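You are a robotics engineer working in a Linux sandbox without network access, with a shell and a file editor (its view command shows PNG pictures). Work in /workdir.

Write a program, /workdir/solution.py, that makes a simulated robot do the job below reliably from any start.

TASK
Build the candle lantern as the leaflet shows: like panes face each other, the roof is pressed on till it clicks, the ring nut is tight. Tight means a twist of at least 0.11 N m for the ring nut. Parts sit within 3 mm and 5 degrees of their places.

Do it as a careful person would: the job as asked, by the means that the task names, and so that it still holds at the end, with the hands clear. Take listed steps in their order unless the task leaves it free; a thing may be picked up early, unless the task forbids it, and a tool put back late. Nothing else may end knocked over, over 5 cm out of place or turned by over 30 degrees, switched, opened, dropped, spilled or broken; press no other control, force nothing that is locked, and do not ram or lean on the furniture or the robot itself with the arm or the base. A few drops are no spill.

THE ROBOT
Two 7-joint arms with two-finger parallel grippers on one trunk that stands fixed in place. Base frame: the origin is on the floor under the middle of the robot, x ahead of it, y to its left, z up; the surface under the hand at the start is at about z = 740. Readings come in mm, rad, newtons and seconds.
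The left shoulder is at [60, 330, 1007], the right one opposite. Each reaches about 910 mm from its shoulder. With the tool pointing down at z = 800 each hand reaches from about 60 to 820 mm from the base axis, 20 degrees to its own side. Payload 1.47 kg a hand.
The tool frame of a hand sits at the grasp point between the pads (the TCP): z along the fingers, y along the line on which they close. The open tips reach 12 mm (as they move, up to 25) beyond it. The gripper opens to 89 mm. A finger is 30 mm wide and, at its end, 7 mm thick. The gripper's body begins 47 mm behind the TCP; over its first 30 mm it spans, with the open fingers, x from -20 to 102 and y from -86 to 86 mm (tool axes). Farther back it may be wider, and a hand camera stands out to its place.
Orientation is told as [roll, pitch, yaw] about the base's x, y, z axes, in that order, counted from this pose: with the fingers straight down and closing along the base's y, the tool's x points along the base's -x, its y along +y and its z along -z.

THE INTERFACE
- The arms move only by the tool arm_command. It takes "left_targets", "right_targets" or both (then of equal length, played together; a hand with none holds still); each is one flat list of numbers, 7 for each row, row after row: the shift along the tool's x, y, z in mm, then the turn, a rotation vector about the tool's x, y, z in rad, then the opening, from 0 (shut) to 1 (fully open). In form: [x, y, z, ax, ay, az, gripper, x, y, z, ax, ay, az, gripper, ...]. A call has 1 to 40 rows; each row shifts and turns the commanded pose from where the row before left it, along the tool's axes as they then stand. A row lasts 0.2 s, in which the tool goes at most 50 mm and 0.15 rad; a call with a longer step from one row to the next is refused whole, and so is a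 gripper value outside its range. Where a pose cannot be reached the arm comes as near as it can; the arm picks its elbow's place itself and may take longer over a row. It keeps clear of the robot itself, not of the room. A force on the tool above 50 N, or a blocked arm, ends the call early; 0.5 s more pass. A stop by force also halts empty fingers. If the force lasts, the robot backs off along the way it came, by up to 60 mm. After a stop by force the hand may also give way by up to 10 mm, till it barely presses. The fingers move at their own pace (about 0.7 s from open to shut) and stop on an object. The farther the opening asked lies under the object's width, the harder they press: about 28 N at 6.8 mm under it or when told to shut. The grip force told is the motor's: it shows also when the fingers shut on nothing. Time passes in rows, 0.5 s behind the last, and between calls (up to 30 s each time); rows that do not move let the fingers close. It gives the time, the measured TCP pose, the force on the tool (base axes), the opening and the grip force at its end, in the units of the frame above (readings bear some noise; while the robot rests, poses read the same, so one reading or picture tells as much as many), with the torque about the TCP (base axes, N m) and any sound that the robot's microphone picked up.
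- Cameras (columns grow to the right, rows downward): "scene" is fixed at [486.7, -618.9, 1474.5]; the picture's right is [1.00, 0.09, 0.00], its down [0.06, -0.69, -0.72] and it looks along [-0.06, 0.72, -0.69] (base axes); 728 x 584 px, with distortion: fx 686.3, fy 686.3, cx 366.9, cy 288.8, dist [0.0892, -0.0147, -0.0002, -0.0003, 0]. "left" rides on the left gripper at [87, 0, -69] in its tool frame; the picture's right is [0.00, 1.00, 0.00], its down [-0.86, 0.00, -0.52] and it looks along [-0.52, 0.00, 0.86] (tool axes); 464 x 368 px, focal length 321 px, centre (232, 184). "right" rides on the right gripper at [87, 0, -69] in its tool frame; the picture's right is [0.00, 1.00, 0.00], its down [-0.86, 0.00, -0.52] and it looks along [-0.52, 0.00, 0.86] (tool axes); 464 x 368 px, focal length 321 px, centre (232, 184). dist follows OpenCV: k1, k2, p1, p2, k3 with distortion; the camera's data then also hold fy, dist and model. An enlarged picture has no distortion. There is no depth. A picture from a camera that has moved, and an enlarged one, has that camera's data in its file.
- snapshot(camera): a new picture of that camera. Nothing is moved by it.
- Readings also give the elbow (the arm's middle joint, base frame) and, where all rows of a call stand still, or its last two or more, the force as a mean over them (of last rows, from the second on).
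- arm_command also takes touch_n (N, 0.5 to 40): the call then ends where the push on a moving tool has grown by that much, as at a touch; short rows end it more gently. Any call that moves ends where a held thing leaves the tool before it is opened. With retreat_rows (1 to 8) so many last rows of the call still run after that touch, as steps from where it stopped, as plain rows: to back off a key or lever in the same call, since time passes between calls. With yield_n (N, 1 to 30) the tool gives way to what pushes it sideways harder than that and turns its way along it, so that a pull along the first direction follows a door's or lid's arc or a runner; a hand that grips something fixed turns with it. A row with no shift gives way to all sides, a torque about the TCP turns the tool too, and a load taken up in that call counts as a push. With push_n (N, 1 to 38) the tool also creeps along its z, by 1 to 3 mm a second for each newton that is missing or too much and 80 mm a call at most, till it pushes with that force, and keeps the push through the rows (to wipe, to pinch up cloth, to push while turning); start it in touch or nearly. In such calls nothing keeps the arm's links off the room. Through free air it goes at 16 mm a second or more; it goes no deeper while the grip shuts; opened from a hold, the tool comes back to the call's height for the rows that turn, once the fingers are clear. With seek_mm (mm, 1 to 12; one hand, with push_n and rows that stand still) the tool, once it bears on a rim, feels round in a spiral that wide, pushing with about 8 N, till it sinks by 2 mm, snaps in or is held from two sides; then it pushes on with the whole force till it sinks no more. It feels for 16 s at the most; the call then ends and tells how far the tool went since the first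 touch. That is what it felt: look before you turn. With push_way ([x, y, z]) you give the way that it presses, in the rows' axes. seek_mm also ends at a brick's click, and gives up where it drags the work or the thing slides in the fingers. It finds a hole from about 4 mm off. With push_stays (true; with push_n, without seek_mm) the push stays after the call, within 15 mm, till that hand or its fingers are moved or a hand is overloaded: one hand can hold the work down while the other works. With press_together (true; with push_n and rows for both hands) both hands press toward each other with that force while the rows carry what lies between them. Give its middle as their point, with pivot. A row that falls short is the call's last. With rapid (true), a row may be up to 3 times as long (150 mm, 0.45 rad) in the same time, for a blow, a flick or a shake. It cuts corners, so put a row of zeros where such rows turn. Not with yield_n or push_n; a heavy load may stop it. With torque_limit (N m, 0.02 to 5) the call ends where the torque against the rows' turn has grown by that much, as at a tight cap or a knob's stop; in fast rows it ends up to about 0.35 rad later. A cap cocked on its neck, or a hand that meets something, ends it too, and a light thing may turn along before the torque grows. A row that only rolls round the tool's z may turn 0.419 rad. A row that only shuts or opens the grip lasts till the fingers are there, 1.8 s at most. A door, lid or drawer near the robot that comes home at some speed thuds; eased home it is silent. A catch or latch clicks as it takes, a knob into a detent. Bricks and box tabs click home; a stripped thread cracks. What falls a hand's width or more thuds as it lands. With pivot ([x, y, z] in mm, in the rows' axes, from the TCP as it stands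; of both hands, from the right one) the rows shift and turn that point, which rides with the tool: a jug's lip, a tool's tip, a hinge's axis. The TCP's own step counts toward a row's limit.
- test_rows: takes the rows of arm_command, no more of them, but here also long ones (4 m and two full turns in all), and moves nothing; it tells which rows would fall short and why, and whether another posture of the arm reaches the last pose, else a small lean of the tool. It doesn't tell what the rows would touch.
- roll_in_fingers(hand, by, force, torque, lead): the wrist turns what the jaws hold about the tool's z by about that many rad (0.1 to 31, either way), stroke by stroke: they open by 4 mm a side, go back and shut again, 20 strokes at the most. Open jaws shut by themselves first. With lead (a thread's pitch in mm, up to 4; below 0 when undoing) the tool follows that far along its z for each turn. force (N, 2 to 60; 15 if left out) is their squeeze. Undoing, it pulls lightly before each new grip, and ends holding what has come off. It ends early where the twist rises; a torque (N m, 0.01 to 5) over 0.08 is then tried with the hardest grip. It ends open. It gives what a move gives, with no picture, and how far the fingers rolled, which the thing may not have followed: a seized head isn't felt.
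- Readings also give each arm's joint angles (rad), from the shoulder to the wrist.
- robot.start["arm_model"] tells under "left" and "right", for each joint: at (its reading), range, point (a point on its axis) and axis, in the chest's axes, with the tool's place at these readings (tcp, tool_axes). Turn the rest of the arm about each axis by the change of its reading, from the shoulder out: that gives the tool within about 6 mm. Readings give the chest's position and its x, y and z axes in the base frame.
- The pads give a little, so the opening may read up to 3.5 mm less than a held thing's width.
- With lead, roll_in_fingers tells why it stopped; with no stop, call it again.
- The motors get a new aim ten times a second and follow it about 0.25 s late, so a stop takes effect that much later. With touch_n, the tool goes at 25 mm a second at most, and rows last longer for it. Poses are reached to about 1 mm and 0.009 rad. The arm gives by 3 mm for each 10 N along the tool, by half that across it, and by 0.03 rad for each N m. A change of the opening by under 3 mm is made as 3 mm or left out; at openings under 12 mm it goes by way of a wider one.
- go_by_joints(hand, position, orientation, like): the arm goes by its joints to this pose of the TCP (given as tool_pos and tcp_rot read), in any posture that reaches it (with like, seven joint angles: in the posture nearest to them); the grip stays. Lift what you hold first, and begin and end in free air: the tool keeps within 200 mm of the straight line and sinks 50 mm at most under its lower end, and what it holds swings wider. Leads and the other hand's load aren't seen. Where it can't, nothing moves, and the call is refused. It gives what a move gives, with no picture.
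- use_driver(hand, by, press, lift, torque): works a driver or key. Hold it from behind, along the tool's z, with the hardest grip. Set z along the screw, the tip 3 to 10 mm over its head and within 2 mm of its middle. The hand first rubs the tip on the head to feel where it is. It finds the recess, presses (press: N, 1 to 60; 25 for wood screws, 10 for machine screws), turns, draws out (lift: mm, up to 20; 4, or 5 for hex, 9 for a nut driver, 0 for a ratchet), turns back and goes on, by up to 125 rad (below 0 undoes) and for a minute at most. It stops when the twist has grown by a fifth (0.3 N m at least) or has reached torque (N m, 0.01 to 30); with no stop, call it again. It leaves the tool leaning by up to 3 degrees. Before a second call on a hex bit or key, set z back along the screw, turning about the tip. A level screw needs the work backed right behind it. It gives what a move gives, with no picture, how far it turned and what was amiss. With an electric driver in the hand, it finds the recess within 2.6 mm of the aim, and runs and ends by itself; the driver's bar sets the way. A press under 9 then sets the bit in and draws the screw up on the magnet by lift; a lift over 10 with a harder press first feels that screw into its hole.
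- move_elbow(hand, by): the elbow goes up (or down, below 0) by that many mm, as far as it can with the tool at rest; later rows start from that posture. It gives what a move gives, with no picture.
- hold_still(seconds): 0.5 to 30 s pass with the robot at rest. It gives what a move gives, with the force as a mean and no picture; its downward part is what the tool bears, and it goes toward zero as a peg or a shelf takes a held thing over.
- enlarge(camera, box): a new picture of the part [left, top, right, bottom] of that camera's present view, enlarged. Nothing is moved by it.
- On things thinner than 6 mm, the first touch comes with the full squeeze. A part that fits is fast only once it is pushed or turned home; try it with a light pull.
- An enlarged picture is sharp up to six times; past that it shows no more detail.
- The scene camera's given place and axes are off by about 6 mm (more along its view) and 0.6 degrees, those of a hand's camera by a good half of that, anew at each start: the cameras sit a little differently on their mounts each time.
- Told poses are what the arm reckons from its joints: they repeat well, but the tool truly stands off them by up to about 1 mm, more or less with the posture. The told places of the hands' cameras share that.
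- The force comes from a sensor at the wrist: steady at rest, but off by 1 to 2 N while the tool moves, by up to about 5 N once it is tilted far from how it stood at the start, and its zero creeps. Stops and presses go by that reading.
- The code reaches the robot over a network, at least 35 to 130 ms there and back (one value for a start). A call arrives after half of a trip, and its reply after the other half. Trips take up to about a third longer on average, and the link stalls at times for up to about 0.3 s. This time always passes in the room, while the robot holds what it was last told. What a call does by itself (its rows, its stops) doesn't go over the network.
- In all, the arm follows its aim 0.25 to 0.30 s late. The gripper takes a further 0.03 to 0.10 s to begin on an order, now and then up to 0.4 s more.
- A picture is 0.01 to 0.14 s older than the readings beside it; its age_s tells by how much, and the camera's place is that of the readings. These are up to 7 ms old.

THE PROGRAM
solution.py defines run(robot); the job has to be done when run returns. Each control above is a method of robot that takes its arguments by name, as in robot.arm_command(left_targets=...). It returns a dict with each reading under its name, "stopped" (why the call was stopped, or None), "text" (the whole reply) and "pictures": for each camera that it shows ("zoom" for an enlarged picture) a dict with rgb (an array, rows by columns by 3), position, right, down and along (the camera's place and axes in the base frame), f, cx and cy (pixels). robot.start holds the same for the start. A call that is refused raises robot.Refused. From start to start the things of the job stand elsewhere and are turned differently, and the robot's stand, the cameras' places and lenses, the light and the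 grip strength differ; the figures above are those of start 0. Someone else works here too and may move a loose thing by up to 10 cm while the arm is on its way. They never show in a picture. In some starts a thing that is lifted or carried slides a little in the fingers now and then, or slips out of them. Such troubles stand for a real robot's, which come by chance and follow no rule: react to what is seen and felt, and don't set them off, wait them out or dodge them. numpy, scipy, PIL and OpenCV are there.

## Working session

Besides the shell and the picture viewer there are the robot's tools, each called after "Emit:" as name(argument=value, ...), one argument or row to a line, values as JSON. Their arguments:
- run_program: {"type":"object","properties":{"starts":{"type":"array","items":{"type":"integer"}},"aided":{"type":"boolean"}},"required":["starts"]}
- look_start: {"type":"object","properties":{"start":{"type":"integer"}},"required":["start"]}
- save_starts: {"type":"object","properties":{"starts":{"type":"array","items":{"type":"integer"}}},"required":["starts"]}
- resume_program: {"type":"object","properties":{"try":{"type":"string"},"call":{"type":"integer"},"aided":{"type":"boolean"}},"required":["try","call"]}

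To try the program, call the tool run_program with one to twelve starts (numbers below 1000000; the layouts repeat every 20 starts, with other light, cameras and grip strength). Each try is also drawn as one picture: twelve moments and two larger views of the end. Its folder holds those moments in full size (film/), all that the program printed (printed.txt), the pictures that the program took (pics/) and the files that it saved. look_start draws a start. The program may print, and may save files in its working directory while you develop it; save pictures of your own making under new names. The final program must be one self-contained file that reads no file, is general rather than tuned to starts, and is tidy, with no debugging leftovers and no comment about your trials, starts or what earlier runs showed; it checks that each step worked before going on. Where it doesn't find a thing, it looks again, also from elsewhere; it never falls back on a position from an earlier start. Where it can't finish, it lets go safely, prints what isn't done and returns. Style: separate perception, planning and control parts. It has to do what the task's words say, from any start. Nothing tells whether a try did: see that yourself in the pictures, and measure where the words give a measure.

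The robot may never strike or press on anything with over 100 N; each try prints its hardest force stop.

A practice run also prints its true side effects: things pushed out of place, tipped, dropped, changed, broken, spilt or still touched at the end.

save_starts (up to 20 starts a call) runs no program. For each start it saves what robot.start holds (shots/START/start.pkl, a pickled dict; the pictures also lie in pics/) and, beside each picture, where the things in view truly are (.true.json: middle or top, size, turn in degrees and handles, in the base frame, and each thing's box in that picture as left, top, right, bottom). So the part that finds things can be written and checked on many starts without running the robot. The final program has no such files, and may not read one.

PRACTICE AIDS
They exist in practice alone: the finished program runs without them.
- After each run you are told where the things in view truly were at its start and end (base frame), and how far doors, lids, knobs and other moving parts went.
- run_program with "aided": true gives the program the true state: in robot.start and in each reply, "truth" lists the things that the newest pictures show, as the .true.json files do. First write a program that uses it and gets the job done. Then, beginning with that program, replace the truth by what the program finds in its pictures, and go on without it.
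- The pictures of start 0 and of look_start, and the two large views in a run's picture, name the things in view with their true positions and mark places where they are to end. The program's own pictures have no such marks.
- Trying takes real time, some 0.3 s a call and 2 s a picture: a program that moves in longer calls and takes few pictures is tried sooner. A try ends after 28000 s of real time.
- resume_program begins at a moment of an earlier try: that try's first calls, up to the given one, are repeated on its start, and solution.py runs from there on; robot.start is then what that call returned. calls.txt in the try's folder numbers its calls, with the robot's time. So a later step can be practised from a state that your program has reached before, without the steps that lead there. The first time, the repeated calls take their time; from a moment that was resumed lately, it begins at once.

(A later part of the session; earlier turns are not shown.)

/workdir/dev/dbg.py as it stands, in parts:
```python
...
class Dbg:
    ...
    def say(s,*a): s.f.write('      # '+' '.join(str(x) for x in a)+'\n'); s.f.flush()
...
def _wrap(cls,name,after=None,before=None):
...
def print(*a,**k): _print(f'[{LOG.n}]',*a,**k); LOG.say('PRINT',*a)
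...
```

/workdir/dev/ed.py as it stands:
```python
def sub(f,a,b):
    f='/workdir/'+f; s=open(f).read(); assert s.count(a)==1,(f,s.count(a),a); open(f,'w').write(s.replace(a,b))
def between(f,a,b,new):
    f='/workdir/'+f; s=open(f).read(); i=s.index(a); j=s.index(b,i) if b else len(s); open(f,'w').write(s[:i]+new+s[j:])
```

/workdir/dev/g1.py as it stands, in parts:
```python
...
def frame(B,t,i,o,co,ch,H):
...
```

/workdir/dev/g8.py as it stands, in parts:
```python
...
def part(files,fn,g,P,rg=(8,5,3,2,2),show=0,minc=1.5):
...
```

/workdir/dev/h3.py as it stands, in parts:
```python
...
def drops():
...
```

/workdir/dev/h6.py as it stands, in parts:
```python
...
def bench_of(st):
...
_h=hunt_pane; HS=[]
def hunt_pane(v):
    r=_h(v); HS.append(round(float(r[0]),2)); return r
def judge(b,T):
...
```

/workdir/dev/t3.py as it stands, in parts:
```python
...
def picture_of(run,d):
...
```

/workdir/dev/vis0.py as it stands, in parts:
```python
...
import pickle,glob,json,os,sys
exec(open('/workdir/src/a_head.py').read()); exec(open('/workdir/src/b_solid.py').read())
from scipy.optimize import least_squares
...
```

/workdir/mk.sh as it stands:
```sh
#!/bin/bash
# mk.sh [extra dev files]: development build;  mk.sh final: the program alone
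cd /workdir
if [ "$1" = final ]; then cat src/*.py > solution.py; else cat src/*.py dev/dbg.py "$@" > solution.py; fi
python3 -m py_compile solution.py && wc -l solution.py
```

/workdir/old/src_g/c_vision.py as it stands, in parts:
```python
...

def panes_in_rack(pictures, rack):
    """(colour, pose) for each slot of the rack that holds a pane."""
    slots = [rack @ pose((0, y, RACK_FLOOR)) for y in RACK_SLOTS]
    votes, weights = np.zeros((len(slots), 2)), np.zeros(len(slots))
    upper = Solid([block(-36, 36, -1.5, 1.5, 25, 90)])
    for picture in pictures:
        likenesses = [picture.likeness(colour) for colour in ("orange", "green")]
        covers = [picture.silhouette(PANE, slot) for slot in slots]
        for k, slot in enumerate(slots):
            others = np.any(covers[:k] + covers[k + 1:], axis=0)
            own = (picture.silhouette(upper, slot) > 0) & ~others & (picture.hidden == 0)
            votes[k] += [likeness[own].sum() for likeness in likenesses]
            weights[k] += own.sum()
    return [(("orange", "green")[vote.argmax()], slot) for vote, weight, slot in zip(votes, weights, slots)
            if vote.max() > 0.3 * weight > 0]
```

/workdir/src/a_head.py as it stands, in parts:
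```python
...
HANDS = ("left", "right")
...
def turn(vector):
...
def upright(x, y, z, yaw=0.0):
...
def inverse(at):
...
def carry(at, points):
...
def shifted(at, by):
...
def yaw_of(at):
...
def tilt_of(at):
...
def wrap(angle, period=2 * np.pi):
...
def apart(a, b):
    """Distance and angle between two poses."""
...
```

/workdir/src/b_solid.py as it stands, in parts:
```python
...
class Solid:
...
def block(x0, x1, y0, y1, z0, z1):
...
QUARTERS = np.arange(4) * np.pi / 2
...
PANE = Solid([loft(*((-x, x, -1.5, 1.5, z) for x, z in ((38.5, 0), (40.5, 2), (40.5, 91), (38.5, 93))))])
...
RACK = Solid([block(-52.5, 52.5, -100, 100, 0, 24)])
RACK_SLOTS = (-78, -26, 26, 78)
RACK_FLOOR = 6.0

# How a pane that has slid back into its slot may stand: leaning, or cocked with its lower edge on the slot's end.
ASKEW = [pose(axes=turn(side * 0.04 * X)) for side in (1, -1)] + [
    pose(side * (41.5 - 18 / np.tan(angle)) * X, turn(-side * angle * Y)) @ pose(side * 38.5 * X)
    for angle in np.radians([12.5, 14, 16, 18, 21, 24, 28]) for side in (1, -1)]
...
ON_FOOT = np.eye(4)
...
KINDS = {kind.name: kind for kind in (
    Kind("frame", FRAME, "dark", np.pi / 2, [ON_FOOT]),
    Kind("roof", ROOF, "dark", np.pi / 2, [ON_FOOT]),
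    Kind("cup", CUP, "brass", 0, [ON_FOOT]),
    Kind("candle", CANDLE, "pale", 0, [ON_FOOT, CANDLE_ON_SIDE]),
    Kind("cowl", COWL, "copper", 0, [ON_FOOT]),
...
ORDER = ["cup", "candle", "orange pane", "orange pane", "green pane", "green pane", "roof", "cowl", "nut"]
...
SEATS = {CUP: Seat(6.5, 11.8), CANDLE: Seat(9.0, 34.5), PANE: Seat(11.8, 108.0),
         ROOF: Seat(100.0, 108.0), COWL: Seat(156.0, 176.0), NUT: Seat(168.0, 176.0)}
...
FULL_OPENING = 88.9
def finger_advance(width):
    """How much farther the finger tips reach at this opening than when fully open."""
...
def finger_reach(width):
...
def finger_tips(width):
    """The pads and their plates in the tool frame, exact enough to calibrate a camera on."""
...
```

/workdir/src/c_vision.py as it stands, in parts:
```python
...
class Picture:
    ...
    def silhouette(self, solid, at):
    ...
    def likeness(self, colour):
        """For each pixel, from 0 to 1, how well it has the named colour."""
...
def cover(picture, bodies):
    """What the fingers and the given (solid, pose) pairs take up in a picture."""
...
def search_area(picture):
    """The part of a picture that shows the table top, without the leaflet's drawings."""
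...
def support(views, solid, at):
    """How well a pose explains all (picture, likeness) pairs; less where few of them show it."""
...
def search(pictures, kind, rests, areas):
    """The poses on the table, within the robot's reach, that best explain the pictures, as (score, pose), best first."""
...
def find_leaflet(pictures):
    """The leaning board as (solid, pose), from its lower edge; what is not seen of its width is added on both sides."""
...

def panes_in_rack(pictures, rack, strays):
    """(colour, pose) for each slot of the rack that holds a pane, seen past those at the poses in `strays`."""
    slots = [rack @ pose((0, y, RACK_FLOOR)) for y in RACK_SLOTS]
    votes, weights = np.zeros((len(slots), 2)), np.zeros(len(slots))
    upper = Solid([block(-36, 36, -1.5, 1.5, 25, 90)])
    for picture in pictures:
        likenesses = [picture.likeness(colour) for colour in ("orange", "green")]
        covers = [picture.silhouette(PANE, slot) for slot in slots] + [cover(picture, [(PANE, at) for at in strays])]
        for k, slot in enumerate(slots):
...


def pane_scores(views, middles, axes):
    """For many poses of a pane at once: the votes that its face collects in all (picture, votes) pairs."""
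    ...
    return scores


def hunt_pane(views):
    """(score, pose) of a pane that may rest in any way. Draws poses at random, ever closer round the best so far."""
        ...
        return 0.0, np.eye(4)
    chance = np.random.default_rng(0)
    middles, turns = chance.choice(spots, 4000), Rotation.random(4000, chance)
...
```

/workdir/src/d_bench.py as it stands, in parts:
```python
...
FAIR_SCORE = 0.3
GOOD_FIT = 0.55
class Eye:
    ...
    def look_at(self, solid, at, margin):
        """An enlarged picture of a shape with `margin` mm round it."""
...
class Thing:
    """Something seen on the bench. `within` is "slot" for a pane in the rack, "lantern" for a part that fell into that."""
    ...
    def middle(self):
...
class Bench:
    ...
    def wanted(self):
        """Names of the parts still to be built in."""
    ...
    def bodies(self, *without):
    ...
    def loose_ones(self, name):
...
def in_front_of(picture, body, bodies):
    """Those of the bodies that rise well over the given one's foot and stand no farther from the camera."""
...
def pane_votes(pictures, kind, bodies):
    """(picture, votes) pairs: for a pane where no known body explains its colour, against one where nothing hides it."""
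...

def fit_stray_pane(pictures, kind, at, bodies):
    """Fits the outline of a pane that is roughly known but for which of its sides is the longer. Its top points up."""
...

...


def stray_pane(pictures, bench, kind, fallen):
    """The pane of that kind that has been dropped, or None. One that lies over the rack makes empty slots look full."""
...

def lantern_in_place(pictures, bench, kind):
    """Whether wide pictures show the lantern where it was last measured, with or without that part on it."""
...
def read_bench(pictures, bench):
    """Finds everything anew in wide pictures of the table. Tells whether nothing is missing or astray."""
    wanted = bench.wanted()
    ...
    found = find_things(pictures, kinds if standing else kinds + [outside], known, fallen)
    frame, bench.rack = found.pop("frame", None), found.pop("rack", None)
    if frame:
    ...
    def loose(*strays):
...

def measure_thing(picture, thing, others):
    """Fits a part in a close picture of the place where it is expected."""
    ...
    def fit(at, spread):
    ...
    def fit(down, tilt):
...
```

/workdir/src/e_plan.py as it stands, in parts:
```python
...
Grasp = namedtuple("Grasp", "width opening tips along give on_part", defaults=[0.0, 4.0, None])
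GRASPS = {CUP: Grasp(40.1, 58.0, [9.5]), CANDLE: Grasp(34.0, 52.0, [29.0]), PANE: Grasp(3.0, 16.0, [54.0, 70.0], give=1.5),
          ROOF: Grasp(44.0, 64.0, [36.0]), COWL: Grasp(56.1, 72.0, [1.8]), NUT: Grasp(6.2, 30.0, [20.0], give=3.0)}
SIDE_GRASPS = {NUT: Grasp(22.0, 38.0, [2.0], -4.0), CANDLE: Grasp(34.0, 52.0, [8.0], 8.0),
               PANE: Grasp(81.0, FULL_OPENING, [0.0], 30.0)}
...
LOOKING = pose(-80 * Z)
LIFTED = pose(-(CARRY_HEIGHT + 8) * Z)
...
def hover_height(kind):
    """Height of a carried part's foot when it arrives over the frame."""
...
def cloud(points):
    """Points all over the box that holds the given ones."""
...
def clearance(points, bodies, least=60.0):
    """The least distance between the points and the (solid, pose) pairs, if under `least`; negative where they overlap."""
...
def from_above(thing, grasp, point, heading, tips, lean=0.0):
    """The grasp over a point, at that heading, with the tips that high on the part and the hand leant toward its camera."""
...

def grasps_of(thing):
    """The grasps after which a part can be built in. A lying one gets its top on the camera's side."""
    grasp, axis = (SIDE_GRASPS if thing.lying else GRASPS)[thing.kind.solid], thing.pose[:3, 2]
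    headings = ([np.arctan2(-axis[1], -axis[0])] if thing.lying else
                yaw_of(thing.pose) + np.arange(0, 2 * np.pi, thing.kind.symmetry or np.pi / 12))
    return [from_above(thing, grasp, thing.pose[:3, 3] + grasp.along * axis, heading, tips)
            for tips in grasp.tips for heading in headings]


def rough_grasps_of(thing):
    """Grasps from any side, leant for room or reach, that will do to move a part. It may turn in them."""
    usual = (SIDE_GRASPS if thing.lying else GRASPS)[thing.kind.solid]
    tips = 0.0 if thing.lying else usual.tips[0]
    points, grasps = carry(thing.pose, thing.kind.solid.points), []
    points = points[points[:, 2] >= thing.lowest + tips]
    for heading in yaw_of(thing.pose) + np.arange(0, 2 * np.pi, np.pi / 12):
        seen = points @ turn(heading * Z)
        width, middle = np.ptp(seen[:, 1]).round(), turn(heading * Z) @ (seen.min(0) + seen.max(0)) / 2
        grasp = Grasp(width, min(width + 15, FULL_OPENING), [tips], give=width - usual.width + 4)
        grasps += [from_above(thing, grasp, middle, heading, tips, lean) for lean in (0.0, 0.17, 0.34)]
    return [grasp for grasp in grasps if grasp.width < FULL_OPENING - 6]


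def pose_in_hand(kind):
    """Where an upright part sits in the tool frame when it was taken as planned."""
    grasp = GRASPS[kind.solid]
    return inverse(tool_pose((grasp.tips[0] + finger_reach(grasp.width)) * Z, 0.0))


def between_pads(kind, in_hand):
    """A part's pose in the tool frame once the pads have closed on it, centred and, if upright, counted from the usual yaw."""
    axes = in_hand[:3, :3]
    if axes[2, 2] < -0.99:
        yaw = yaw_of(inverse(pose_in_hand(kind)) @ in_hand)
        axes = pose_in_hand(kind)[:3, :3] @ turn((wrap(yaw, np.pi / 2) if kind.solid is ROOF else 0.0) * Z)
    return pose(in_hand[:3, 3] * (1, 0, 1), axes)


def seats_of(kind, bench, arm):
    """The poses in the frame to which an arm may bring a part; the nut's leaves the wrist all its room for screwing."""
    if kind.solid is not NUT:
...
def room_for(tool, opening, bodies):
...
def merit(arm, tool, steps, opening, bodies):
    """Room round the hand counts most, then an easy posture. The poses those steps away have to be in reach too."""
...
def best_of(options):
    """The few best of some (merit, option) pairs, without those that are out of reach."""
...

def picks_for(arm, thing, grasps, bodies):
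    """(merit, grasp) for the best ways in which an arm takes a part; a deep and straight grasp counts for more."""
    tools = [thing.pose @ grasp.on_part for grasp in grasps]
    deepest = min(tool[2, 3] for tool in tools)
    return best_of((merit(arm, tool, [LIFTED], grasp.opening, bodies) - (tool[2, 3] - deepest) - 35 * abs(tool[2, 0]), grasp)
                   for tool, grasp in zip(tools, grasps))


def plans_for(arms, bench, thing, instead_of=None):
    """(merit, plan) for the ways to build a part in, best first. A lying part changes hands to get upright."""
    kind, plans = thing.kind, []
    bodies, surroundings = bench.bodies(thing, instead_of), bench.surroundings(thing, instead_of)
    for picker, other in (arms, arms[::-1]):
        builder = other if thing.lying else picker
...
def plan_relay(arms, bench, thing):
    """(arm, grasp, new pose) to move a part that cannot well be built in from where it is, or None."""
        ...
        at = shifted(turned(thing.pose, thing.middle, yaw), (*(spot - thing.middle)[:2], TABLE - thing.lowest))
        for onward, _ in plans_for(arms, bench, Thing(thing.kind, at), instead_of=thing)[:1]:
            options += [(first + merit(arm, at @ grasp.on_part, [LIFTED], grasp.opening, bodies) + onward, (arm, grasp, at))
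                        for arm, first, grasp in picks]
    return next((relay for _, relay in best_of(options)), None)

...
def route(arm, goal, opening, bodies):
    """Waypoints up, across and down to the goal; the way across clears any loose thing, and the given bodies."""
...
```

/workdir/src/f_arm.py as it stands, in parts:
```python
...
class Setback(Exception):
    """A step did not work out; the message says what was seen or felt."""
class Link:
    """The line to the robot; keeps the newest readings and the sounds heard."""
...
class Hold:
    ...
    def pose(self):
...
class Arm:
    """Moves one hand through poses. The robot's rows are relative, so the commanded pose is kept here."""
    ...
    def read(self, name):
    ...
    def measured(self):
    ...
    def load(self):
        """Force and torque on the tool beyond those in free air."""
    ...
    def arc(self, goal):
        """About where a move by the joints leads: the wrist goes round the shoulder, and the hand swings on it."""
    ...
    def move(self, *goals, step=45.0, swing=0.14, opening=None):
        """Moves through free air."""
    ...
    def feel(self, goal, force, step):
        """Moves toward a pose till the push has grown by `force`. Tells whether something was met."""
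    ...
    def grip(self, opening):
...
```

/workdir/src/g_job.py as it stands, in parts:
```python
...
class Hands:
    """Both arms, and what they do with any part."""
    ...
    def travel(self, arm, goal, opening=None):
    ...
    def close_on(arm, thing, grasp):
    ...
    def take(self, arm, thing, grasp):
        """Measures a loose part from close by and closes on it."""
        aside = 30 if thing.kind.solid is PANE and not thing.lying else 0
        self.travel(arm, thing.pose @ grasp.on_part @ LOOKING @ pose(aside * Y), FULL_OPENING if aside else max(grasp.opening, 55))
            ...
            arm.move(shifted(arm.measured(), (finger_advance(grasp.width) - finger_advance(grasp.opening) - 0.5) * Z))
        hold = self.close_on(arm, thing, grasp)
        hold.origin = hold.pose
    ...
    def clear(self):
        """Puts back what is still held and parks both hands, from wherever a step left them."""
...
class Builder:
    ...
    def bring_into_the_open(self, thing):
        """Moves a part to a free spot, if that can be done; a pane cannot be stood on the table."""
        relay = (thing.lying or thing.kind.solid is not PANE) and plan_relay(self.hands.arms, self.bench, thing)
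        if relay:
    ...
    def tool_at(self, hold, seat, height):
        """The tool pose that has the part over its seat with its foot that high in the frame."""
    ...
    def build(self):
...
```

```bash
cd /workdir && cat > /tmp/a.py <<'EOF'
exec(open('/workdir/dev/h6.py').read().rsplit("if __name__",1)[0])
R=pickle.load(open('/tmp/h6.pk','rb'))
for run,st,col,s,odd in drops():
    if run[9:]+col[0] not in('start10o','start16o','start6o','start0o','start8g'): continue
    pics=[picture_of(run,d) for d in s[:10]]
    for P in (pics[:4],pics):
        V=[(p,p.likeness('rack')) for p in P]; r=search(P,KINDS['rack'],[ON_FOOT],[search_area(p) for p in P])
        print(run[9:],col[0],'old',round(support(V,RACK,st['rack']),2),'shift10',[round(support(V,RACK,st['rack']@pose(d)),2) for d in(10*X,10*Y,-10*Y,20*Y)],[(round(float(sc),2),int((inverse(st['rack'])@a)[1,3])) for sc,a in r[:4]])
EOF
python3 /tmp/a.py | sed 's/np.float..//g'
```

```text
start0 o old 0.78 shift10 [(0.39), (0.65), (0.67), (0.66)] [(0.78, 0), (0.77, 1), (0.77, 0), (0.54, -2)]
start0 o old 0.81 shift10 [(0.43), (0.67), (0.69), (0.67)] [(0.81, 0), (0.81, 0), (0.81, 0), (0.8, -1)]
start6 o old 0.81 shift10 [(0.43), (0.67), (0.66), (0.62)] [(0.84, 0), (0.83, -1), (0.83, 0), (0.55, -2)]
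start6 o old 0.8 shift10 [(0.42), (0.66), (0.64), (0.62)] [(0.81, -1), (0.8, 0), (0.8, -1), (0.78, 0)]
start8 g old 0.78 shift10 [(0.48), (0.54), (0.59), (0.49)] [(0.79, 1), (0.78, 0), (0.57, 3), (0.57, -1)]
start8 g old 0.79 shift10 [(0.52), (0.58), (0.59), (0.53)] [(0.79, 0), (0.79, 0), (0.78, 1), (0.78, 0)]
start10 o old 0.74 shift10 [(0.38), (0.61), (0.69), (0.6)] [(0.73, 1), (0.73, 0), (0.68, 31), (0.56, 35)]
start10 o old 0.7 shift10 [(0.35), (0.59), (0.65), (0.58)] [(0.72, 34), (0.7, 0), (0.7, 0), (0.7, 0)]
start16 o old 0.68 shift10 [(0.36), (0.55), (0.63), (0.55)] [(0.67, 1), (0.65, 71), (0.59, 0), (0.53, 72)]
start16 o old 0.68 shift10 [(0.35), (0.56), (0.65), (0.56)] [(0.68, 71), (0.67, 0), (0.67, 1), (0.67, 73)]
```

```bash
cd /workdir && cat > /tmp/ed3.py <<'EOF'
exec(open('/workdir/dev/ed.py').read())
between('src/c_vision.py','def panes_in_rack(','def pane_scores','''def panes_in_rack(pictures, rack):
    """(colour, pose) for each slot of the rack that seems to hold a pane."""
    slots = [rack @ pose((0, y, RACK_FLOOR)) for y in RACK_SLOTS]
    votes, weights = np.zeros((len(slots), 2)), np.zeros(len(slots))
    upper = Solid([block(-36, 36, -1.5, 1.5, 25, 90)])
    for picture in pictures:
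        likenesses = [picture.likeness(colour) for colour in ("orange", "green")]
        covers = [picture.silhouette(PANE, slot) for slot in slots] + [picture.hidden]
        for k, slot in enumerate(slots):
            own = (picture.silhouette(upper, slot) > 0) & ~np.any(covers[:k] + covers[k + 1:], axis=0)
            votes[k] += [likeness[own].sum() for likeness in likenesses]
            weights[k] += own.sum()
    return [(("orange", "green")[vote.argmax()], slot) for vote, weight, slot in zip(votes, weights, slots)
            if vote.max() > 0.3 * weight > 0]


''')
between('src/d_bench.py','def stray_pane(','def lantern_in_place','''def sort_out_panes(pictures, bench, kind, fallen):
    """Adds the pane of that kind that has been dropped, if any. One that lies over the rack makes empty slots look full."""
    slotted, count = bench.loose_ones(kind.name), bench.wanted().count(kind.name)
    in_groove = [thing for score, thing in fallen if score > FAIR_SCORE]
    if in_groove and len(slotted) < count:
        bench.loose += in_groove
        return

    def scores(things, views):
        return [pane_scores(views, thing.middle[None], thing.pose[None, :3, :3])[0] for thing in things]

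    options, plain = [(0.0, None, [])], pane_votes(pictures, kind, bench.bodies(bench.rack, *slotted))
    for kept in itertools.combinations(slotted, min(count - 1, len(slotted))):
        doubtful, sure = [thing for thing in slotted if thing not in kept], sum(scores(kept, plain))
        views = pane_votes(pictures, kind, bench.bodies(bench.rack, *doubtful))
        options += [(sure + 1.5 * score, None, []) for score in scores(doubtful, views)]
        score, at = hunt_pane(views)
        if score > 0.025 * len(pictures) and all(np.linalg.norm(carry(at, PANE.middle) - thing.middle) > 12 for thing in doubtful):
            options.append((sure + score, at, doubtful))
    _, at, empty = max(options, key=lambda option: option[0])
    if at is not None:
        bench.loose = [thing for thing in bench.loose if thing not in empty]
        bench.loose.append(Thing(kind, fit_stray_pane(pictures, kind, at, bench.bodies(bench.rack))))


def rack_moved(pictures, before, now):
    """A pane that lies at the rack's end looks like more rack, so a new place has to be clearly better."""
    views = [(picture, picture.likeness("rack")) for picture in pictures]
    return support(views, RACK, now.pose) > support(views, RACK, before.pose) + 0.05


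''')
between('src/d_bench.py','    frame, bench.rack = found.pop','def measure_thing','''    frame, rack = found.pop("frame", None), found.pop("rack", None)
    if frame:
        change = 0.0 if bench.frame is None else yaw_of(bench.frame.pose) - yaw_of(frame.pose)
        bench.frame = Thing(KINDS["frame"], frame.pose @ upright(0, 0, 0, change - wrap(change, np.pi / 2)))
    if not (rack and bench.rack) or rack_moved(pictures, bench.rack, rack):
        bench.rack = rack
    bench.leaflet = bench.leaflet or find_leaflet(pictures)
    panes = panes_in_rack(pictures, bench.rack.pose) if rack else []
    bench.loose = list(found.values()) + [Thing(KINDS[f"{colour} pane"], at, "slot") for colour, at in panes]
    if due.solid is PANE:
        sort_out_panes(pictures, bench, due, fallen)
    things = [thing for thing in bench.loose + [bench.frame, bench.rack] if thing]
    bench.table = np.vstack([bench.table] + [carry(thing.pose, thing.kind.solid.points)[:, :2] for thing in things])
    names = [thing.kind.name for thing in bench.loose if thing.kind.solid is not PANE or thing.within == "slot"]
    return bool((standing or frame) and rack) and sorted(names) == sorted(wanted)


''')
sub('src/d_bench.py','Tells whether nothing is missing or astray."""','Tells whether no thing is missing and no pane astray."""')
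sub('src/b_solid.py','''# How a pane that has slid back into its slot may stand: leaning, or cocked with its lower edge on the slot's end.
ASKEW = [pose(axes=turn(side * 0.04 * X)) for side in (1, -1)] + [
''','''# How a pane that has slid back down may stand: beside its slot, leaning in it, or cocked with its lower edge on its end.
ASKEW = [stand for side in (1, -1) for stand in (pose((0, side * 6, 18)), pose(axes=turn(side * 0.04 * X)))] + [
''')
EOF
python3 /tmp/ed3.py && time python3 dev/h6.py | cut -c1-150
```

```text
start0 o odd 2 False ['g', 'g', 'o', 'o?(off 7) tilt 89/90'] ['g', 'g', 'o', 'o? tilt 89/90'] [0.38, 1.43] 6s
start0 g odd 2 False ['g', 'o', 'g? tilt 82/98'] ['g', 'o', 'g? tilt 81/98'] [0.72, 1.7] 5s
start1 o odd 1 False ['g', 'g', 'o? tilt 14/14'] ['g', 'o? tilt 14/14'] [0.22, 0.75] 5s
start1 g odd 2 False ['g', 'g? tilt 81/98'] ['o(off 24)', 'g? tilt 82/98'] [0.74, 1.91] 5s
start2 o odd 1 False ['g', 'g', 'o? tilt 90/90'] ['g', 'g', 'o? tilt 89/90'] [0.6, 1.13] 5s
start3 o odd 2 False ['g', 'g', 'o', 'o?(off 11) tilt 80/90'] ['g', 'g', 'o', 'o? tilt 90/90'] [0.29, 1.18] 5s
start3 g odd 1 False ['o', 'g? tilt 89/90'] ['o', 'g? tilt 90/90'] [1.29, 2.04] 5s
start4 o odd 1 False ['g', 'g', 'o?(off 31) tilt 1/0'] ['g', 'g', 'o? tilt 1/0'] [0.2, 0.44] 6s
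start4 g odd 2 False ['g', 'o(off 22)', 'g? tilt 33/33'] ['g', 'o(off 22)', 'g? tilt 33/33'] [0.62, 1.23] 6s
start5 o odd 2 False ['g', 'g', 'o', 'o!(off 24)'] ['g', 'g', 'o'] [0.18] 5s
start5 g odd 2 False ['g', 'g?(off 19) tilt 42/32'] ['g', 'g? tilt 32/32'] [0.77, 0.52, 1.39, 0.97] 6s
start6 o odd 1 False ['g', 'g', 'o? tilt 89/90'] ['g', 'g', 'o? tilt 90/90'] [1.35, 2.88] 7s
start6 g odd 1 False ['g? tilt 89/90'] ['g? tilt 88/90'] [1.8, 3.33] 7s
start7 o odd 1 False ['g', 'g', 'o? tilt 1/0'] ['g', 'g', 'o? tilt 1/0'] [0.3, 0.39] 6s
start7 g odd 2 False ['g', 'o(off 21)', 'g? tilt 40/37'] ['g', 'o(off 21)', 'g? tilt 39/37'] [0.5, 1.14] 6s
start8 o in  1 True ['g', 'g', 'o'] ['g', 'g', 'o'] [0.05] 2s
start8 g odd 1 False ['o', 'g? tilt 89/90'] ['o', 'g? tilt 89/90'] [1.07, 2.51] 6s
start10 o odd 1 False ['g', 'g', 'o? tilt 89/90'] ['g', 'g', 'o? tilt 89/90'] [1.3, 3.14] 6s
start10 g odd 1 False ['o(off 27)', 'g? tilt 17/17'] ['o(off 27)', 'g? tilt 17/17'] [0.26, 0.53] 7s
start13 o in  1 True ['g', 'g', 'o'] ['g', 'g', 'o'] [0.0] 1s
start13 g odd 2 False ['g', 'o', 'g? tilt 49/50'] ['g', 'o', 'g?(off 12) tilt 57/50'] [0.62, 0.95, 1.23, 2.02] 7s
start16 o odd 2 False ['g', 'g', 'o', 'o? tilt 75/110'] ['g', 'g', 'o', 'o? tilt 75/110'] [1.09, 2.6] 7s
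start16 g in  1 False ['g', 'o'] ['g', 'o'] [0.16, 0.27] 7s
real	2m7.846s
user	2m9.149s
sys	0m1.210s
```

```bash
cd /workdir && cat > /tmp/a.py <<'EOF'
exec(open('/workdir/dev/h6.py').read().rsplit("if __name__",1)[0])
R=pickle.load(open('/tmp/h6.pk','rb'))
_f=fit_outlines
def fit_outlines(S,at,*a,**k):
    f=_f(S,at,*a,**k)
    if S[0][1] is PANE: print('start',(carry(at,PANE.middle)-odd[0]['centre']).round(),round(np.degrees(tilt_of(at))),'->',(carry(f.pose,PANE.middle)-odd[0]['centre']).round(),round(np.degrees(tilt_of(f.pose))),round(f.quality,2),f.count,'xz',round(f.pose[2,0],2))
    return f
for run,st,col,s,odd in drops():
    if run[9:]+col[0] not in('start13g',): continue
    pics=[picture_of(run,d) for d in s[:10]]; b=bench_of(st); read_bench(pics,b); print(odd)
EOF
python3 /tmp/a.py
```

```text
start [  7.  -6. -19.] 90 -> [  5.  -4. -12.] 98 0.32 239 xz -0.46
start [  7.  -6. -19.] 96 -> [ 0. -9. -8.] 123 0.46 248 xz -0.04
[{'name': 'green glass pane', 'centre': [534.0, 67.0, 774.0], 'size': [81.0, 3.0, 93.0], 'yaw': 5.0, 'tilt': 50, 'foot_top_z': [740.0, 809.0]}]
```

```bash
cd /workdir && cat > /tmp/ed4.py <<'EOF'
exec(open('/workdir/dev/ed.py').read())
sub('src/c_vision.py','def hunt_pane(views):','def hunt_pane(views, seed):')
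sub('src/c_vision.py','default_rng(0)','default_rng(seed)')
between('src/d_bench.py','def fit_stray_pane(','def sort_out_panes','''def fit_stray_pane(pictures, kind, guesses, bodies):
    """Fits a pane's outline from rough poses, in which its sides may be mixed up. In the result its top points up."""
    def swung(at, by):
        return at @ pose(PANE.middle, turn(by)) @ pose(-PANE.middle)

    sightings = [(picture, PANE, cover(picture, in_front_of(picture, (PANE, guesses[0]), bodies))) for picture in pictures]
    fits = [fit_outlines(sightings, swung(at, angle * Y), kind.colour, (5, 5, 5, 0.15, 0.15, 0.15), 8.0,
                         about=pose(carry(at, PANE.middle)), tolerance=1.0) for at in guesses for angle in QUARTERS[:2]]
    at = max(fits, key=lambda fit: fit.quality - 0.3 * abs(fit.pose[2, 0])).pose
    return max((swung(at, np.pi * axis) for axis in (0 * X, X, Y, Z)), key=lambda at: at[2, 1] + at[2, 2])


''')
between('src/d_bench.py','    options, plain = [(0.0, None','def rack_moved','''    options, plain = [(0.0, [], [])], pane_votes(pictures, kind, bench.bodies(bench.rack, *slotted))
    for kept in itertools.combinations(slotted, min(count - 1, len(slotted))):
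        doubtful, sure = [thing for thing in slotted if thing not in kept], sum(scores(kept, plain))
        views = pane_votes(pictures, kind, bench.bodies(bench.rack, *doubtful))
        options += [(sure + 1.5 * score, [], []) for score in scores(doubtful, views)]
        hunts = sorted((hunt_pane(views, seed) for seed in range(4)), key=lambda hunt: -hunt[0])
        score, middle = hunts[0][0], carry(hunts[0][1], PANE.middle)
        if score > 0.025 * len(pictures) and all(np.linalg.norm(middle - thing.middle) > 12 for thing in doubtful):
            options.append((sure + score, [at for _, at in hunts], doubtful))
    _, guesses, empty = max(options, key=lambda option: option[0])
    bench.loose = [thing for thing in bench.loose if thing not in empty]
    if guesses:
        bench.loose.append(Thing(kind, fit_stray_pane(pictures, kind, guesses, bench.bodies(bench.rack))))


''')
sub('dev/h6.py','''def hunt_pane(v):
    r=_h(v);''','''def hunt_pane(v,seed):
    r=_h(v,seed);''')
EOF
python3 /tmp/ed4.py && time python3 dev/h6.py | awk -F'[][]' '{print $1,"|",$4,"|",$7}' | cut -c1-120
```

```text
start0 o odd 2 False  | 'g', 'g', 'o', 'o? tilt 89/90' |  9s
start0 g odd 2 False  | 'g', 'o', 'g? tilt 81/98' |  8s
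start1 o odd 1 False  | 'g', 'o? tilt 13/14' |  9s
start1 g odd 2 False  | 'o(off 24)', 'g? tilt 81/98' |  9s
start2 o odd 1 False  | 'g', 'g', 'o? tilt 89/90' |  9s
start3 o odd 2 False  | 'g', 'g', 'o', 'o? tilt 90/90' |  8s
start3 g odd 1 False  | 'o', 'g? tilt 90/90' |  8s
start4 o odd 1 False  | 'g', 'g', 'o? tilt 1/0' |  9s
start4 g odd 2 False  | 'g', 'o(off 22)', 'g? tilt 33/33' |  8s
start5 o odd 2 False  | 'g', 'g', 'o' |  7s
start5 g odd 2 False  | 'g', 'g? tilt 32/32' |  11s
start6 o odd 1 False  | 'g', 'g', 'o? tilt 90/90' |  9s
start6 g odd 1 False  | 'g? tilt 88/90' |  10s
start7 o odd 1 False  | 'g', 'g', 'o? tilt 1/0' |  8s
start7 g odd 2 False  | 'g', 'o(off 21)', 'g? tilt 39/37' |  8s
start8 o in  1 True  | 'g', 'g', 'o' |  2s
start8 g odd 1 False  | 'o', 'g? tilt 89/90' |  9s
start10 o odd 1 False  | 'g', 'g', 'o? tilt 89/90' |  9s
start10 g odd 1 False  | 'o(off 27)', 'g? tilt 17/17' |  9s
start13 o in  1 True  | 'g', 'g', 'o' |  2s
start13 g odd 2 False  | 'g', 'o', 'g? tilt 50/50' |  11s
start16 o odd 2 False  | 'g', 'g', 'o', 'o? tilt 75/110' |  8s
start16 g in  1 False  | 'g', 'o' |  8s
real	3m8.423s
user	3m9.574s
sys	0m2.238s
```

```bash
cd /workdir && cat > /tmp/ed5.py <<'EOF'
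exec(open('/workdir/dev/ed.py').read())
sub('src/d_bench.py','score > 0.025 * len(pictures) and all(','score > 0.01 * len(pictures) and all(')
EOF
python3 /tmp/ed5.py; sed -i "s/in('start13g',)/in('start5o','start4o','start1o')/" /tmp/a.py; python3 /tmp/a.py
```

```text
start [-1.  1.  2.] 164 -> [-1. -0. -2.] 166 0.75 274 xz -0.0
start [-1.  1.  2.] 90 -> [-9.  2.  4.] 88 0.54 291 xz 0.96
start [-1.  1.  2.] 165 -> [-1. -0. -2.] 167 0.76 274 xz -0.0
start [-1.  1.  2.] 89 -> [-9.  2.  4.] 88 0.54 291 xz 0.96
start [-1.  1.  3.] 164 -> [-1. -0. -2.] 166 0.77 274 xz 0.0
start [-1.  1.  3.] 91 -> [-9.  2.  4.] 92 0.56 291 xz 0.96
start [-1.  2.  2.] 16 -> [-1. -0. -2.] 13 0.77 274 xz -0.0
start [-1.  2.  2.] 89 -> [-9.  2.  4.] 88 0.55 291 xz -0.96
[{'name': 'orange glass pane', 'centre': [434.0, 95.0, 812.0], 'size': [81.0, 3.0, 93.0], 'yaw': -12.0, 'tilt': 14, 'foot_top_z': [766.0, 857.0]}]
start [ 0.  2. -3.] 178 -> [-1. -1. -1.] 178 0.6 183 xz -0.0
start [ 0.  2. -3.] 90 -> [ 6. -0.  6.] 90 0.62 185 xz 1.0
start [ 1.  2. -4.] 178 -> [-1. -1. -1.] 179 0.6 183 xz -0.0
start [ 1.  2. -4.] 90 -> [ 6. -0.  6.] 90 0.62 185 xz 1.0
start [-0.  2. -3.] 178 -> [-1. -1. -1.] 179 0.62 183 xz 0.0
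start [-0.  2. -3.] 90 -> [ 6. -0.  6.] 90 0.6 185 xz 1.0
start [ 1.  2. -3.] 178 -> [-1. -1. -1.] 179 0.6 183 xz -0.0
start [ 1.  2. -3.] 90 -> [ 6. -0.  6.] 90 0.61 185 xz 1.0
[{'name': 'orange glass pane', 'centre': [468.0, 296.0, 812.0], 'size': [81.0, 3.0, 93.0], 'yaw': -1.0, 'tilt': 0, 'foot_top_z': [766.0, 859.0]}]
start [-1.  5. 10.] 90 -> [-4.  8.  5.] 92 0.64 211 xz -1.0
start [-1.  5. 10.] 172 -> [-2.  1. -0.] 174 0.84 191 xz 0.0
start [-1.  5. 10.] 91 -> [-3.  8.  5.] 88 0.65 211 xz -1.0
start [-1.  5. 10.] 172 -> [-2.  1. -0.] 174 0.85 192 xz -0.01
start [-2.  5. 11.] 91 -> [-3.  8.  5.] 88 0.65 210 xz 1.0
start [-2.  5. 11.] 8 -> [-2.  1.  0.] 6 0.84 192 xz -0.0
start [-1.  5. 11.] 89 -> [-3.  8.  5.] 92 0.64 211 xz 1.0
start [-1.  5. 11.] 8 -> [-2.  1.  0.] 6 0.85 191 xz 0.0
[{'name': 'orange glass pane', 'centre': [426.0, 68.0, 786.0], 'size': [81.0, 3.0, 93.0], 'yaw': 89.0, 'tilt': 174, 'foot_top_z': [740.0, 833.0]}]
```

```bash
cd /workdir && cat > /tmp/ed6.py <<'EOF'
exec(open('/workdir/dev/ed.py').read())
between('src/e_plan.py','def grasps_of(','def pose_in_hand','''def grasps_of(thing):
    """The grasps after which a part can be built in. A lying one gets its top on the camera's side."""
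    kind = thing.kind
    if thing.lying:
        grasp, level = SIDE_GRASPS[kind.solid], Thing(kind, max(kind.rests, key=tilt_of))
        return [from_above(level, grasp, carry(level.pose, grasp.along * Z), np.pi / 2, grasp.tips[0])]
    grasp, headings = GRASPS[kind.solid], np.arange(0, 2 * np.pi, kind.symmetry or np.pi / 12)
    return [from_above(Thing(kind, ON_FOOT), grasp, (0, 0), heading, tips) for tips in grasp.tips for heading in headings]


def rough_grasps_of(thing):
    """Grasps from any side, leant for room or reach, that will do to move a part. It may turn in them."""
    if thing.kind.solid is PANE:
        return rough_pane_grasps(thing)
    usual = (SIDE_GRASPS if thing.lying else GRASPS)[thing.kind.solid]
    tips = 0.0 if thing.lying else usual.tips[0]
    points, grasps = carry(thing.pose, thing.kind.solid.points), []
    points = points[points[:, 2] >= thing.lowest + tips]
    for heading in yaw_of(thing.pose) + np.arange(0, 2 * np.pi, np.pi / 12):
        seen = points @ turn(heading * Z)
        width, middle = np.ptp(seen[:, 1]).round(), turn(heading * Z) @ (seen.min(0) + seen.max(0)) / 2
        grasp = Grasp(width, min(width + 15, FULL_OPENING), [tips], give=width - usual.width + 4)
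        grasps += [from_above(thing, grasp, middle, heading, tips, lean) for lean in (0.0, 0.17, 0.34)]
    return [grasp for grasp in grasps if grasp.width < FULL_OPENING - 6]


def rough_pane_grasps(thing):
    """Grasps by the edges or by the faces, as nearly from above as the slope of a stray pane allows."""
    up, grasps = thing.pose[2, :3], []
    for y, lean in itertools.product((X, -X, Y, -Y), (0.0, 0.25, -0.25)):
        if abs(up @ y) < 0.7:
            z = turn(lean * y) @ (y * (up @ y) - up) / np.sqrt(1 - (up @ y) ** 2)
            grasp, spots = (SIDE_GRASPS[PANE], np.outer((0, 15, 30), Z)) if y[0] else (GRASPS[PANE], np.outer((-12, -26), z))
            tools = [pose(PANE.middle + spot - finger_reach(grasp.width) * z, np.column_stack([np.cross(y, z), y, z]))
                     for spot in spots]
            grasps += [grasp._replace(on_part=tool) for tool in tools]
    return grasps


''')
between('src/e_plan.py','def picks_for(','def plans_for','''def picks_for(arm, thing, grasps, bodies):
    """(merit, grasp) for the best ways in which an arm takes a part; a deep and straight grasp counts for more."""
    def worth(grasp):
        tool = thing.pose @ grasp.on_part
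        if tilt_of(tool) < 2.4 or clearance(carry(tool, cloud(finger_tips(grasp.width).points)), bodies) < -4:
            return -np.inf
        return merit(arm, tool, [LIFTED], grasp.opening, bodies) - (tool[2, 3] - deepest) - 35 * np.hypot(*tool[:2, 2])

    deepest = min((thing.pose @ grasp.on_part)[2, 3] for grasp in grasps)
    return best_of((worth(grasp), grasp) for grasp in grasps)


''')
sub('src/e_plan.py','''        for onward, _ in plans_for(arms, bench, Thing(thing.kind, at), instead_of=thing)[:1]:
            options += [(first + merit(arm, at @ grasp.on_part, [LIFTED], grasp.opening, bodies) + onward, (arm, grasp, at))
                        for arm, first, grasp in picks]
''','''        onward = max((worth for worth, _ in plans_for(arms, bench, Thing(thing.kind, at), instead_of=thing)), default=-200.0)
        options += [(first + merit(arm, at @ grasp.on_part, [LIFTED], grasp.opening, bodies) + onward, (arm, grasp, at))
                    for arm, first, grasp in picks]
''')
EOF
python3 /tmp/ed6.py; cat > dev/h7.py <<'EOF'
# offline: plans for the dropped panes
exec(open('/workdir/dev/h6.py').read().rsplit("if __name__",1)[0])
import types
R=pickle.load(open('/tmp/h6.pk','rb'))
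def arms_of(s):
    r=types.SimpleNamespace(start=pickle.load(open(f'/workdir/shots/{s}/start.pkl','rb'))); l=Link(r); return [Arm(l,h) for h in HANDS]
def show(a,th,g,b):
    tool=th.pose@g.on_part; bodies=b.bodies(th)
    return f"{a.hand[0]} w{g.width:.0f} at {carry(g.on_part,finger_reach(g.width)*Z)[2]:.0f} lean {180-np.degrees(tilt_of(tool)):.0f} room {room_for(tool,g.opening,bodies):.0f}/{room_for(tool,g.width,bodies):.0f}"
for (run,col),(st,fr,rack,loose,odd) in R.items():
    b=bench_of(st); b.frame.pose=fr; b.rack=Thing(KINDS['rack'],rack); b.loose=[Thing(KINDS[n],p,w) for n,p,w in loose]; arms=arms_of(int(run.split('start')[1]))
    for th in b.loose:
        if th.kind.solid is PANE and not th.within:
            t0=time.process_time(); P=plans_for(arms,b,th); o=f"{run[9:]}{col[0]} tilt {np.degrees(tilt_of(th.pose)):.0f} direct "+(show(P[0][1].picker,th,P[0][1].grasp,b) if P else 'none')
            if not P or P[0][1].room<5:
                r=plan_relay(arms,b,th); o+=' | relay '+(show(r[0],th,r[1],b) if r else 'none')
            print(o,f'{time.process_time()-t0:.0f}s')
EOF
python3 dev/h7.py
```

```text
start0o tilt 89 direct l w81 at 30 lean 2 room 34/34 0s
start0g tilt 81 direct l w81 at 30 lean 17 room 5/2 | relay l w81 at 62 lean 14 room 8/5 0s
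start1o tilt 13 direct r w3 at 54 lean 13 room 14/16 0s
start1g tilt 81 direct l w81 at 30 lean 9 room 5/2 | relay r w81 at 46 lean 15 room 6/3 0s
start2o tilt 89 direct r w81 at 30 lean 26 room -10/-8 | relay r w81 at 76 lean 29 room -1/-1 0s
start3o tilt 90 direct l w81 at 30 lean 1 room 24/24 0s
start3g tilt 90 direct l w81 at 30 lean 1 room 4/1 | relay r w81 at 46 lean 1 room 6/3 0s
start4o tilt 1 direct l w3 at 54 lean 1 room 49/54 0s
start4g tilt 33 direct r w3 at 54 lean 33 room -1/-1 | relay l w81 at 46 lean 14 room 4/3 1s
start5g tilt 32 direct l w3 at 54 lean 32 room 40/44 0s
start6o tilt 90 direct l w81 at 30 lean 1 room 7/7 0s
start6g tilt 88 direct l w81 at 30 lean 2 room -4/-4 | relay l w81 at 76 lean 1 room 6/3 1s
start7o tilt 1 direct l w3 at 54 lean 1 room 26/29 0s
start7g tilt 39 direct l w3 at 54 lean 39 room -1/-1 | relay l w81 at 46 lean 3 room 4/0 1s
start8g tilt 89 direct none | relay l w81 at 76 lean 14 room 8/7 0s
start10o tilt 89 direct l w81 at 30 lean 2 room 3/-0 | relay l w81 at 76 lean 2 room 5/2 0s
start10g tilt 17 direct none | relay r w81 at 46 lean 14 room 9/8 1s
start13g tilt 50 direct none | relay l w81 at 46 lean 4 room 9/6 1s
start16o tilt 75 direct l w81 at 30 lean 15 room 25/24 0s
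```

```bash
cd /workdir && cat > /tmp/ed7.py <<'EOF'
exec(open('/workdir/dev/ed.py').read())
between('src/g_job.py','        aside = 30 if','        hold = self.close_on(arm, thing, grasp)','''        aside = 30 if grasp.width == GRASPS[PANE].width else 0
        self.travel(arm, thing.pose @ grasp.on_part @ LOOKING @ pose(aside * Y), FULL_OPENING if aside else max(grasp.opening, 55))
        fit = measure_thing(arm.eye.look_at(*thing.body, 14), thing, self.bench.bodies(thing))
        if fit.quality < GOOD_FIT:
            raise Setback(f"the {thing.kind.name} is not seen where it was")
        thing.pose = fit.pose
        tool, to_the_ground = thing.pose @ grasp.on_part, grasp.tips == [0.0]
        arm.move(tool @ pose(-50 * Z), opening=grasp.opening)
        if arm.feel(tool, 5.0, 5.0) and apart(arm.measured(), tool)[0] > (6.0 if to_the_ground else 2.5):
            raise Setback(f"the fingers met something on their way to the {thing.kind.name}")
        if to_the_ground:
            arm.feel(tool @ pose(12 * Z), 3.0, 1.0)
            arm.move(arm.measured() @ pose((finger_advance(grasp.opening) - finger_advance(grasp.width) + 0.5) * Z))
''')
sub('src/g_job.py','''        """Moves a part to a free spot, if that can be done; a pane cannot be stood on the table."""
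        relay = (thing.lying or thing.kind.solid is not PANE) and plan_relay(''','''        """Moves a part to a free spot, if that can be done. A pane would topple there, so only a stray one is moved."""
        relay = not (thing.kind.solid is PANE and thing.within) and plan_relay(''')
EOF
python3 /tmp/ed7.py && cat > dev/e36.py <<'EOF'
# panes are let go beside their slot or on the way, and then recovered
_fetch=Builder.fetch
def _run(robot):
    b=Builder(robot); H=b.hands; B=b.bench; st={}
    def fetch(name):
        if 'rng' not in st:
            st['rng']=np.random.default_rng(int(abs(B.frame.pose[0,3]*1000))); B.built+=[(KINDS[n],upright(0,0,SEATS[KINDS[n].solid].home)) for n in ORDER[:2]]; name='orange pane'
        rng=st['rng']
        if name=='roof': raise SystemExit
        if name not in st: st[name]=len(B.built)+int(rng.random()<.5)
        hold,seat=_fetch(b,name); arm=hold.arm
        if st[name]!=len(B.built): return hold,seat
        st[name]=-1; near=rng.random()<.5
        if near: arm.move(shifted(arm.aim,48*Z),step=20.); arm.move(shifted(arm.aim,[rng.uniform(-3,3),rng.choice([-1,1])*rng.uniform(3,8),0]))
        else:
            goal=b.tool_at(hold,seat,hover_height(hold.kind)); up,across,down=route(arm,goal,16.,B.bodies()); arm.move(up,step=30.)
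            P=arm.arc(across); H.travel(arm,shifted(p:=P[rng.integers(2,20)],(up[2,3]-p[2,3])*Z)); arm.move(shifted(arm.aim,-20*Z))
        arm.hold=None; arm.grip(12.); arm.grip(12.); arm.move(shifted(arm.aim,90*Z))
        raise Setback('test drop')
    b.fetch=fetch
    try: b.build()
    except Setback as e: print('STOP',e)
    except SystemExit: pass
    H.clear(); print('panes in:',len(B.built)-2)
_survey=Hands.survey
def _s(h):
    _survey(h)
    # the cup and the candle still stand on the table
    if len(h.bench.built)>=2: h.bench.loose+=_s.extra
    else: _s.extra=[t for t in h.bench.loose if t.kind.name in ORDER[:2]]
Hands.survey=_s
_wrap(Hands,'take',None,lambda h,a,t,g:LOG.say(f'TAKE {t.kind.name} {t.within} tilt {np.degrees(tilt_of(t.pose)):.0f} w{g.width:.0f} lean {180-np.degrees(tilt_of(t.pose@g.on_part)):.0f}'))
EOF
python3 dev/p1.py | head -12; ./mk.sh dev/e36.py
```

```text
cup room in frame 6.3
candle room in frame 6.4
orange pane room in frame 12.9
roof room in frame 30.4
0 l2>1:10/43 l1>1:25/47 l0>1:8/30 l3>1:36/60 l0>3:8/60 l0>3:16/52 l2>1:37/60 r1>2:28/60 r1>5:60/60
1 l0>1:14/60 r1>2:25/60 l0>1:8/60 r1>3:8/60 r1>2:8/60 r1>2:36/60 r2>2:44/60 r1>2:41/60 r1>5:27/60
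2 l4>2:14/51 l1>2:60/59 l3>2:8/60 l3>2:8/60 l0>3:8/60 l0>0:36/60 r1>1:60/60 l1>2:14/60 r5>5:27/60
3 l3>2:14/54 r1>1:54/37 l0>2:8/60 l0>2:8/60 l0>0:8/18 r1>1:6/60 r2>1:37/60 r1>2:55/60 r0>5:60/60
4 r1>1:33/23 l1>2:59/43 l0>2:8/41 l3>2:36/60 l0>0:8/60 l0>3:10/41 r1>1:60/60 r1>1:60/60 l2>1:-4/60 [left w45.0 lean -0.33 room 25 to [311. 118.]]
5 l1>1:41/40 l3>1:30/40 l3>0:8/38 l3>1:8/60 l0>2:8/60 l0>2:29/60 r1>1:38/60 r1>1:28/60 r1>5:60/60
6 l1>1:13/36 l2>1:14/38 l0>2:8/60 l0>2:8/60 l1>1:8/41 l0>1:36/60 r2>1:50/60 r1>1:60/60 l6>1:60/60
7 l1>2:26/32 l1>2:52/41 l3>2:8/38 l3>2:8/60 l3>0:8/60 l0>3:4/41^ l1>2:55/60 l1>2:17/60 r4>5:60/60
2045 solution.py
```

```bash
cd /workdir && cat > /tmp/ed8.py <<'EOF'
exec(open('/workdir/dev/ed.py').read())
between('src/e_plan.py','def picks_for(','def plans_for','''def picks_for(arm, thing, grasps, bodies):
    """(merit, grasp) for the best ways in which an arm takes a part; a deep and straight grasp counts for more."""
    tools = [thing.pose @ grasp.on_part for grasp in grasps]
    deepest = min(tool[2, 3] for tool in tools)

    def worth(tool, grasp):
        open_and_shut = min(merit(arm, tool, [LIFTED], opening, bodies) for opening in (grasp.opening, grasp.width))
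        return open_and_shut - (tool[2, 3] - deepest) - 35 * np.hypot(*tool[:2, 2])

    return best_of((worth(tool, grasp), grasp) for tool, grasp in zip(tools, grasps) if tilt_of(tool) > 2.4)


''')
EOF
python3 /tmp/ed8.py; python3 dev/h7.py | grep relay; ./mk.sh dev/e36.py
```

```text
start0g tilt 81 direct l w81 at 30 lean 17 room 5/2 | relay l w81 at 62 lean 14 room 8/5 0s
start1g tilt 81 direct l w81 at 30 lean 9 room 5/2 | relay r w81 at 76 lean 2 room 4/3 0s
start2o tilt 89 direct r w81 at 30 lean 26 room -10/-8 | relay r w81 at 76 lean 29 room -1/-1 0s
start3g tilt 90 direct l w81 at 30 lean 1 room 4/1 | relay r w81 at 46 lean 1 room 6/3 0s
start4g tilt 33 direct r w3 at 54 lean 33 room -1/-1 | relay l w81 at 46 lean 14 room 4/3 1s
start6g tilt 88 direct l w81 at 30 lean 2 room -4/-4 | relay l w81 at 76 lean 1 room 6/3 1s
start7g tilt 39 direct l w3 at 54 lean 39 room -1/-1 | relay l w81 at 46 lean 15 room 6/5 1s
start8g tilt 89 direct none | relay l w81 at 76 lean 14 room 8/7 0s
start10o tilt 89 direct l w81 at 30 lean 2 room 3/-0 | relay l w81 at 76 lean 2 room 3/2 0s
start10g tilt 17 direct r w3 at 54 lean 17 room -8/-7 | relay r w81 at 46 lean 14 room 9/8 1s
start13g tilt 50 direct r w81 at 30 lean 41 room -7/-8 | relay r w81 at 62 lean 4 room 18/16 1s
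2045 solution.py
```

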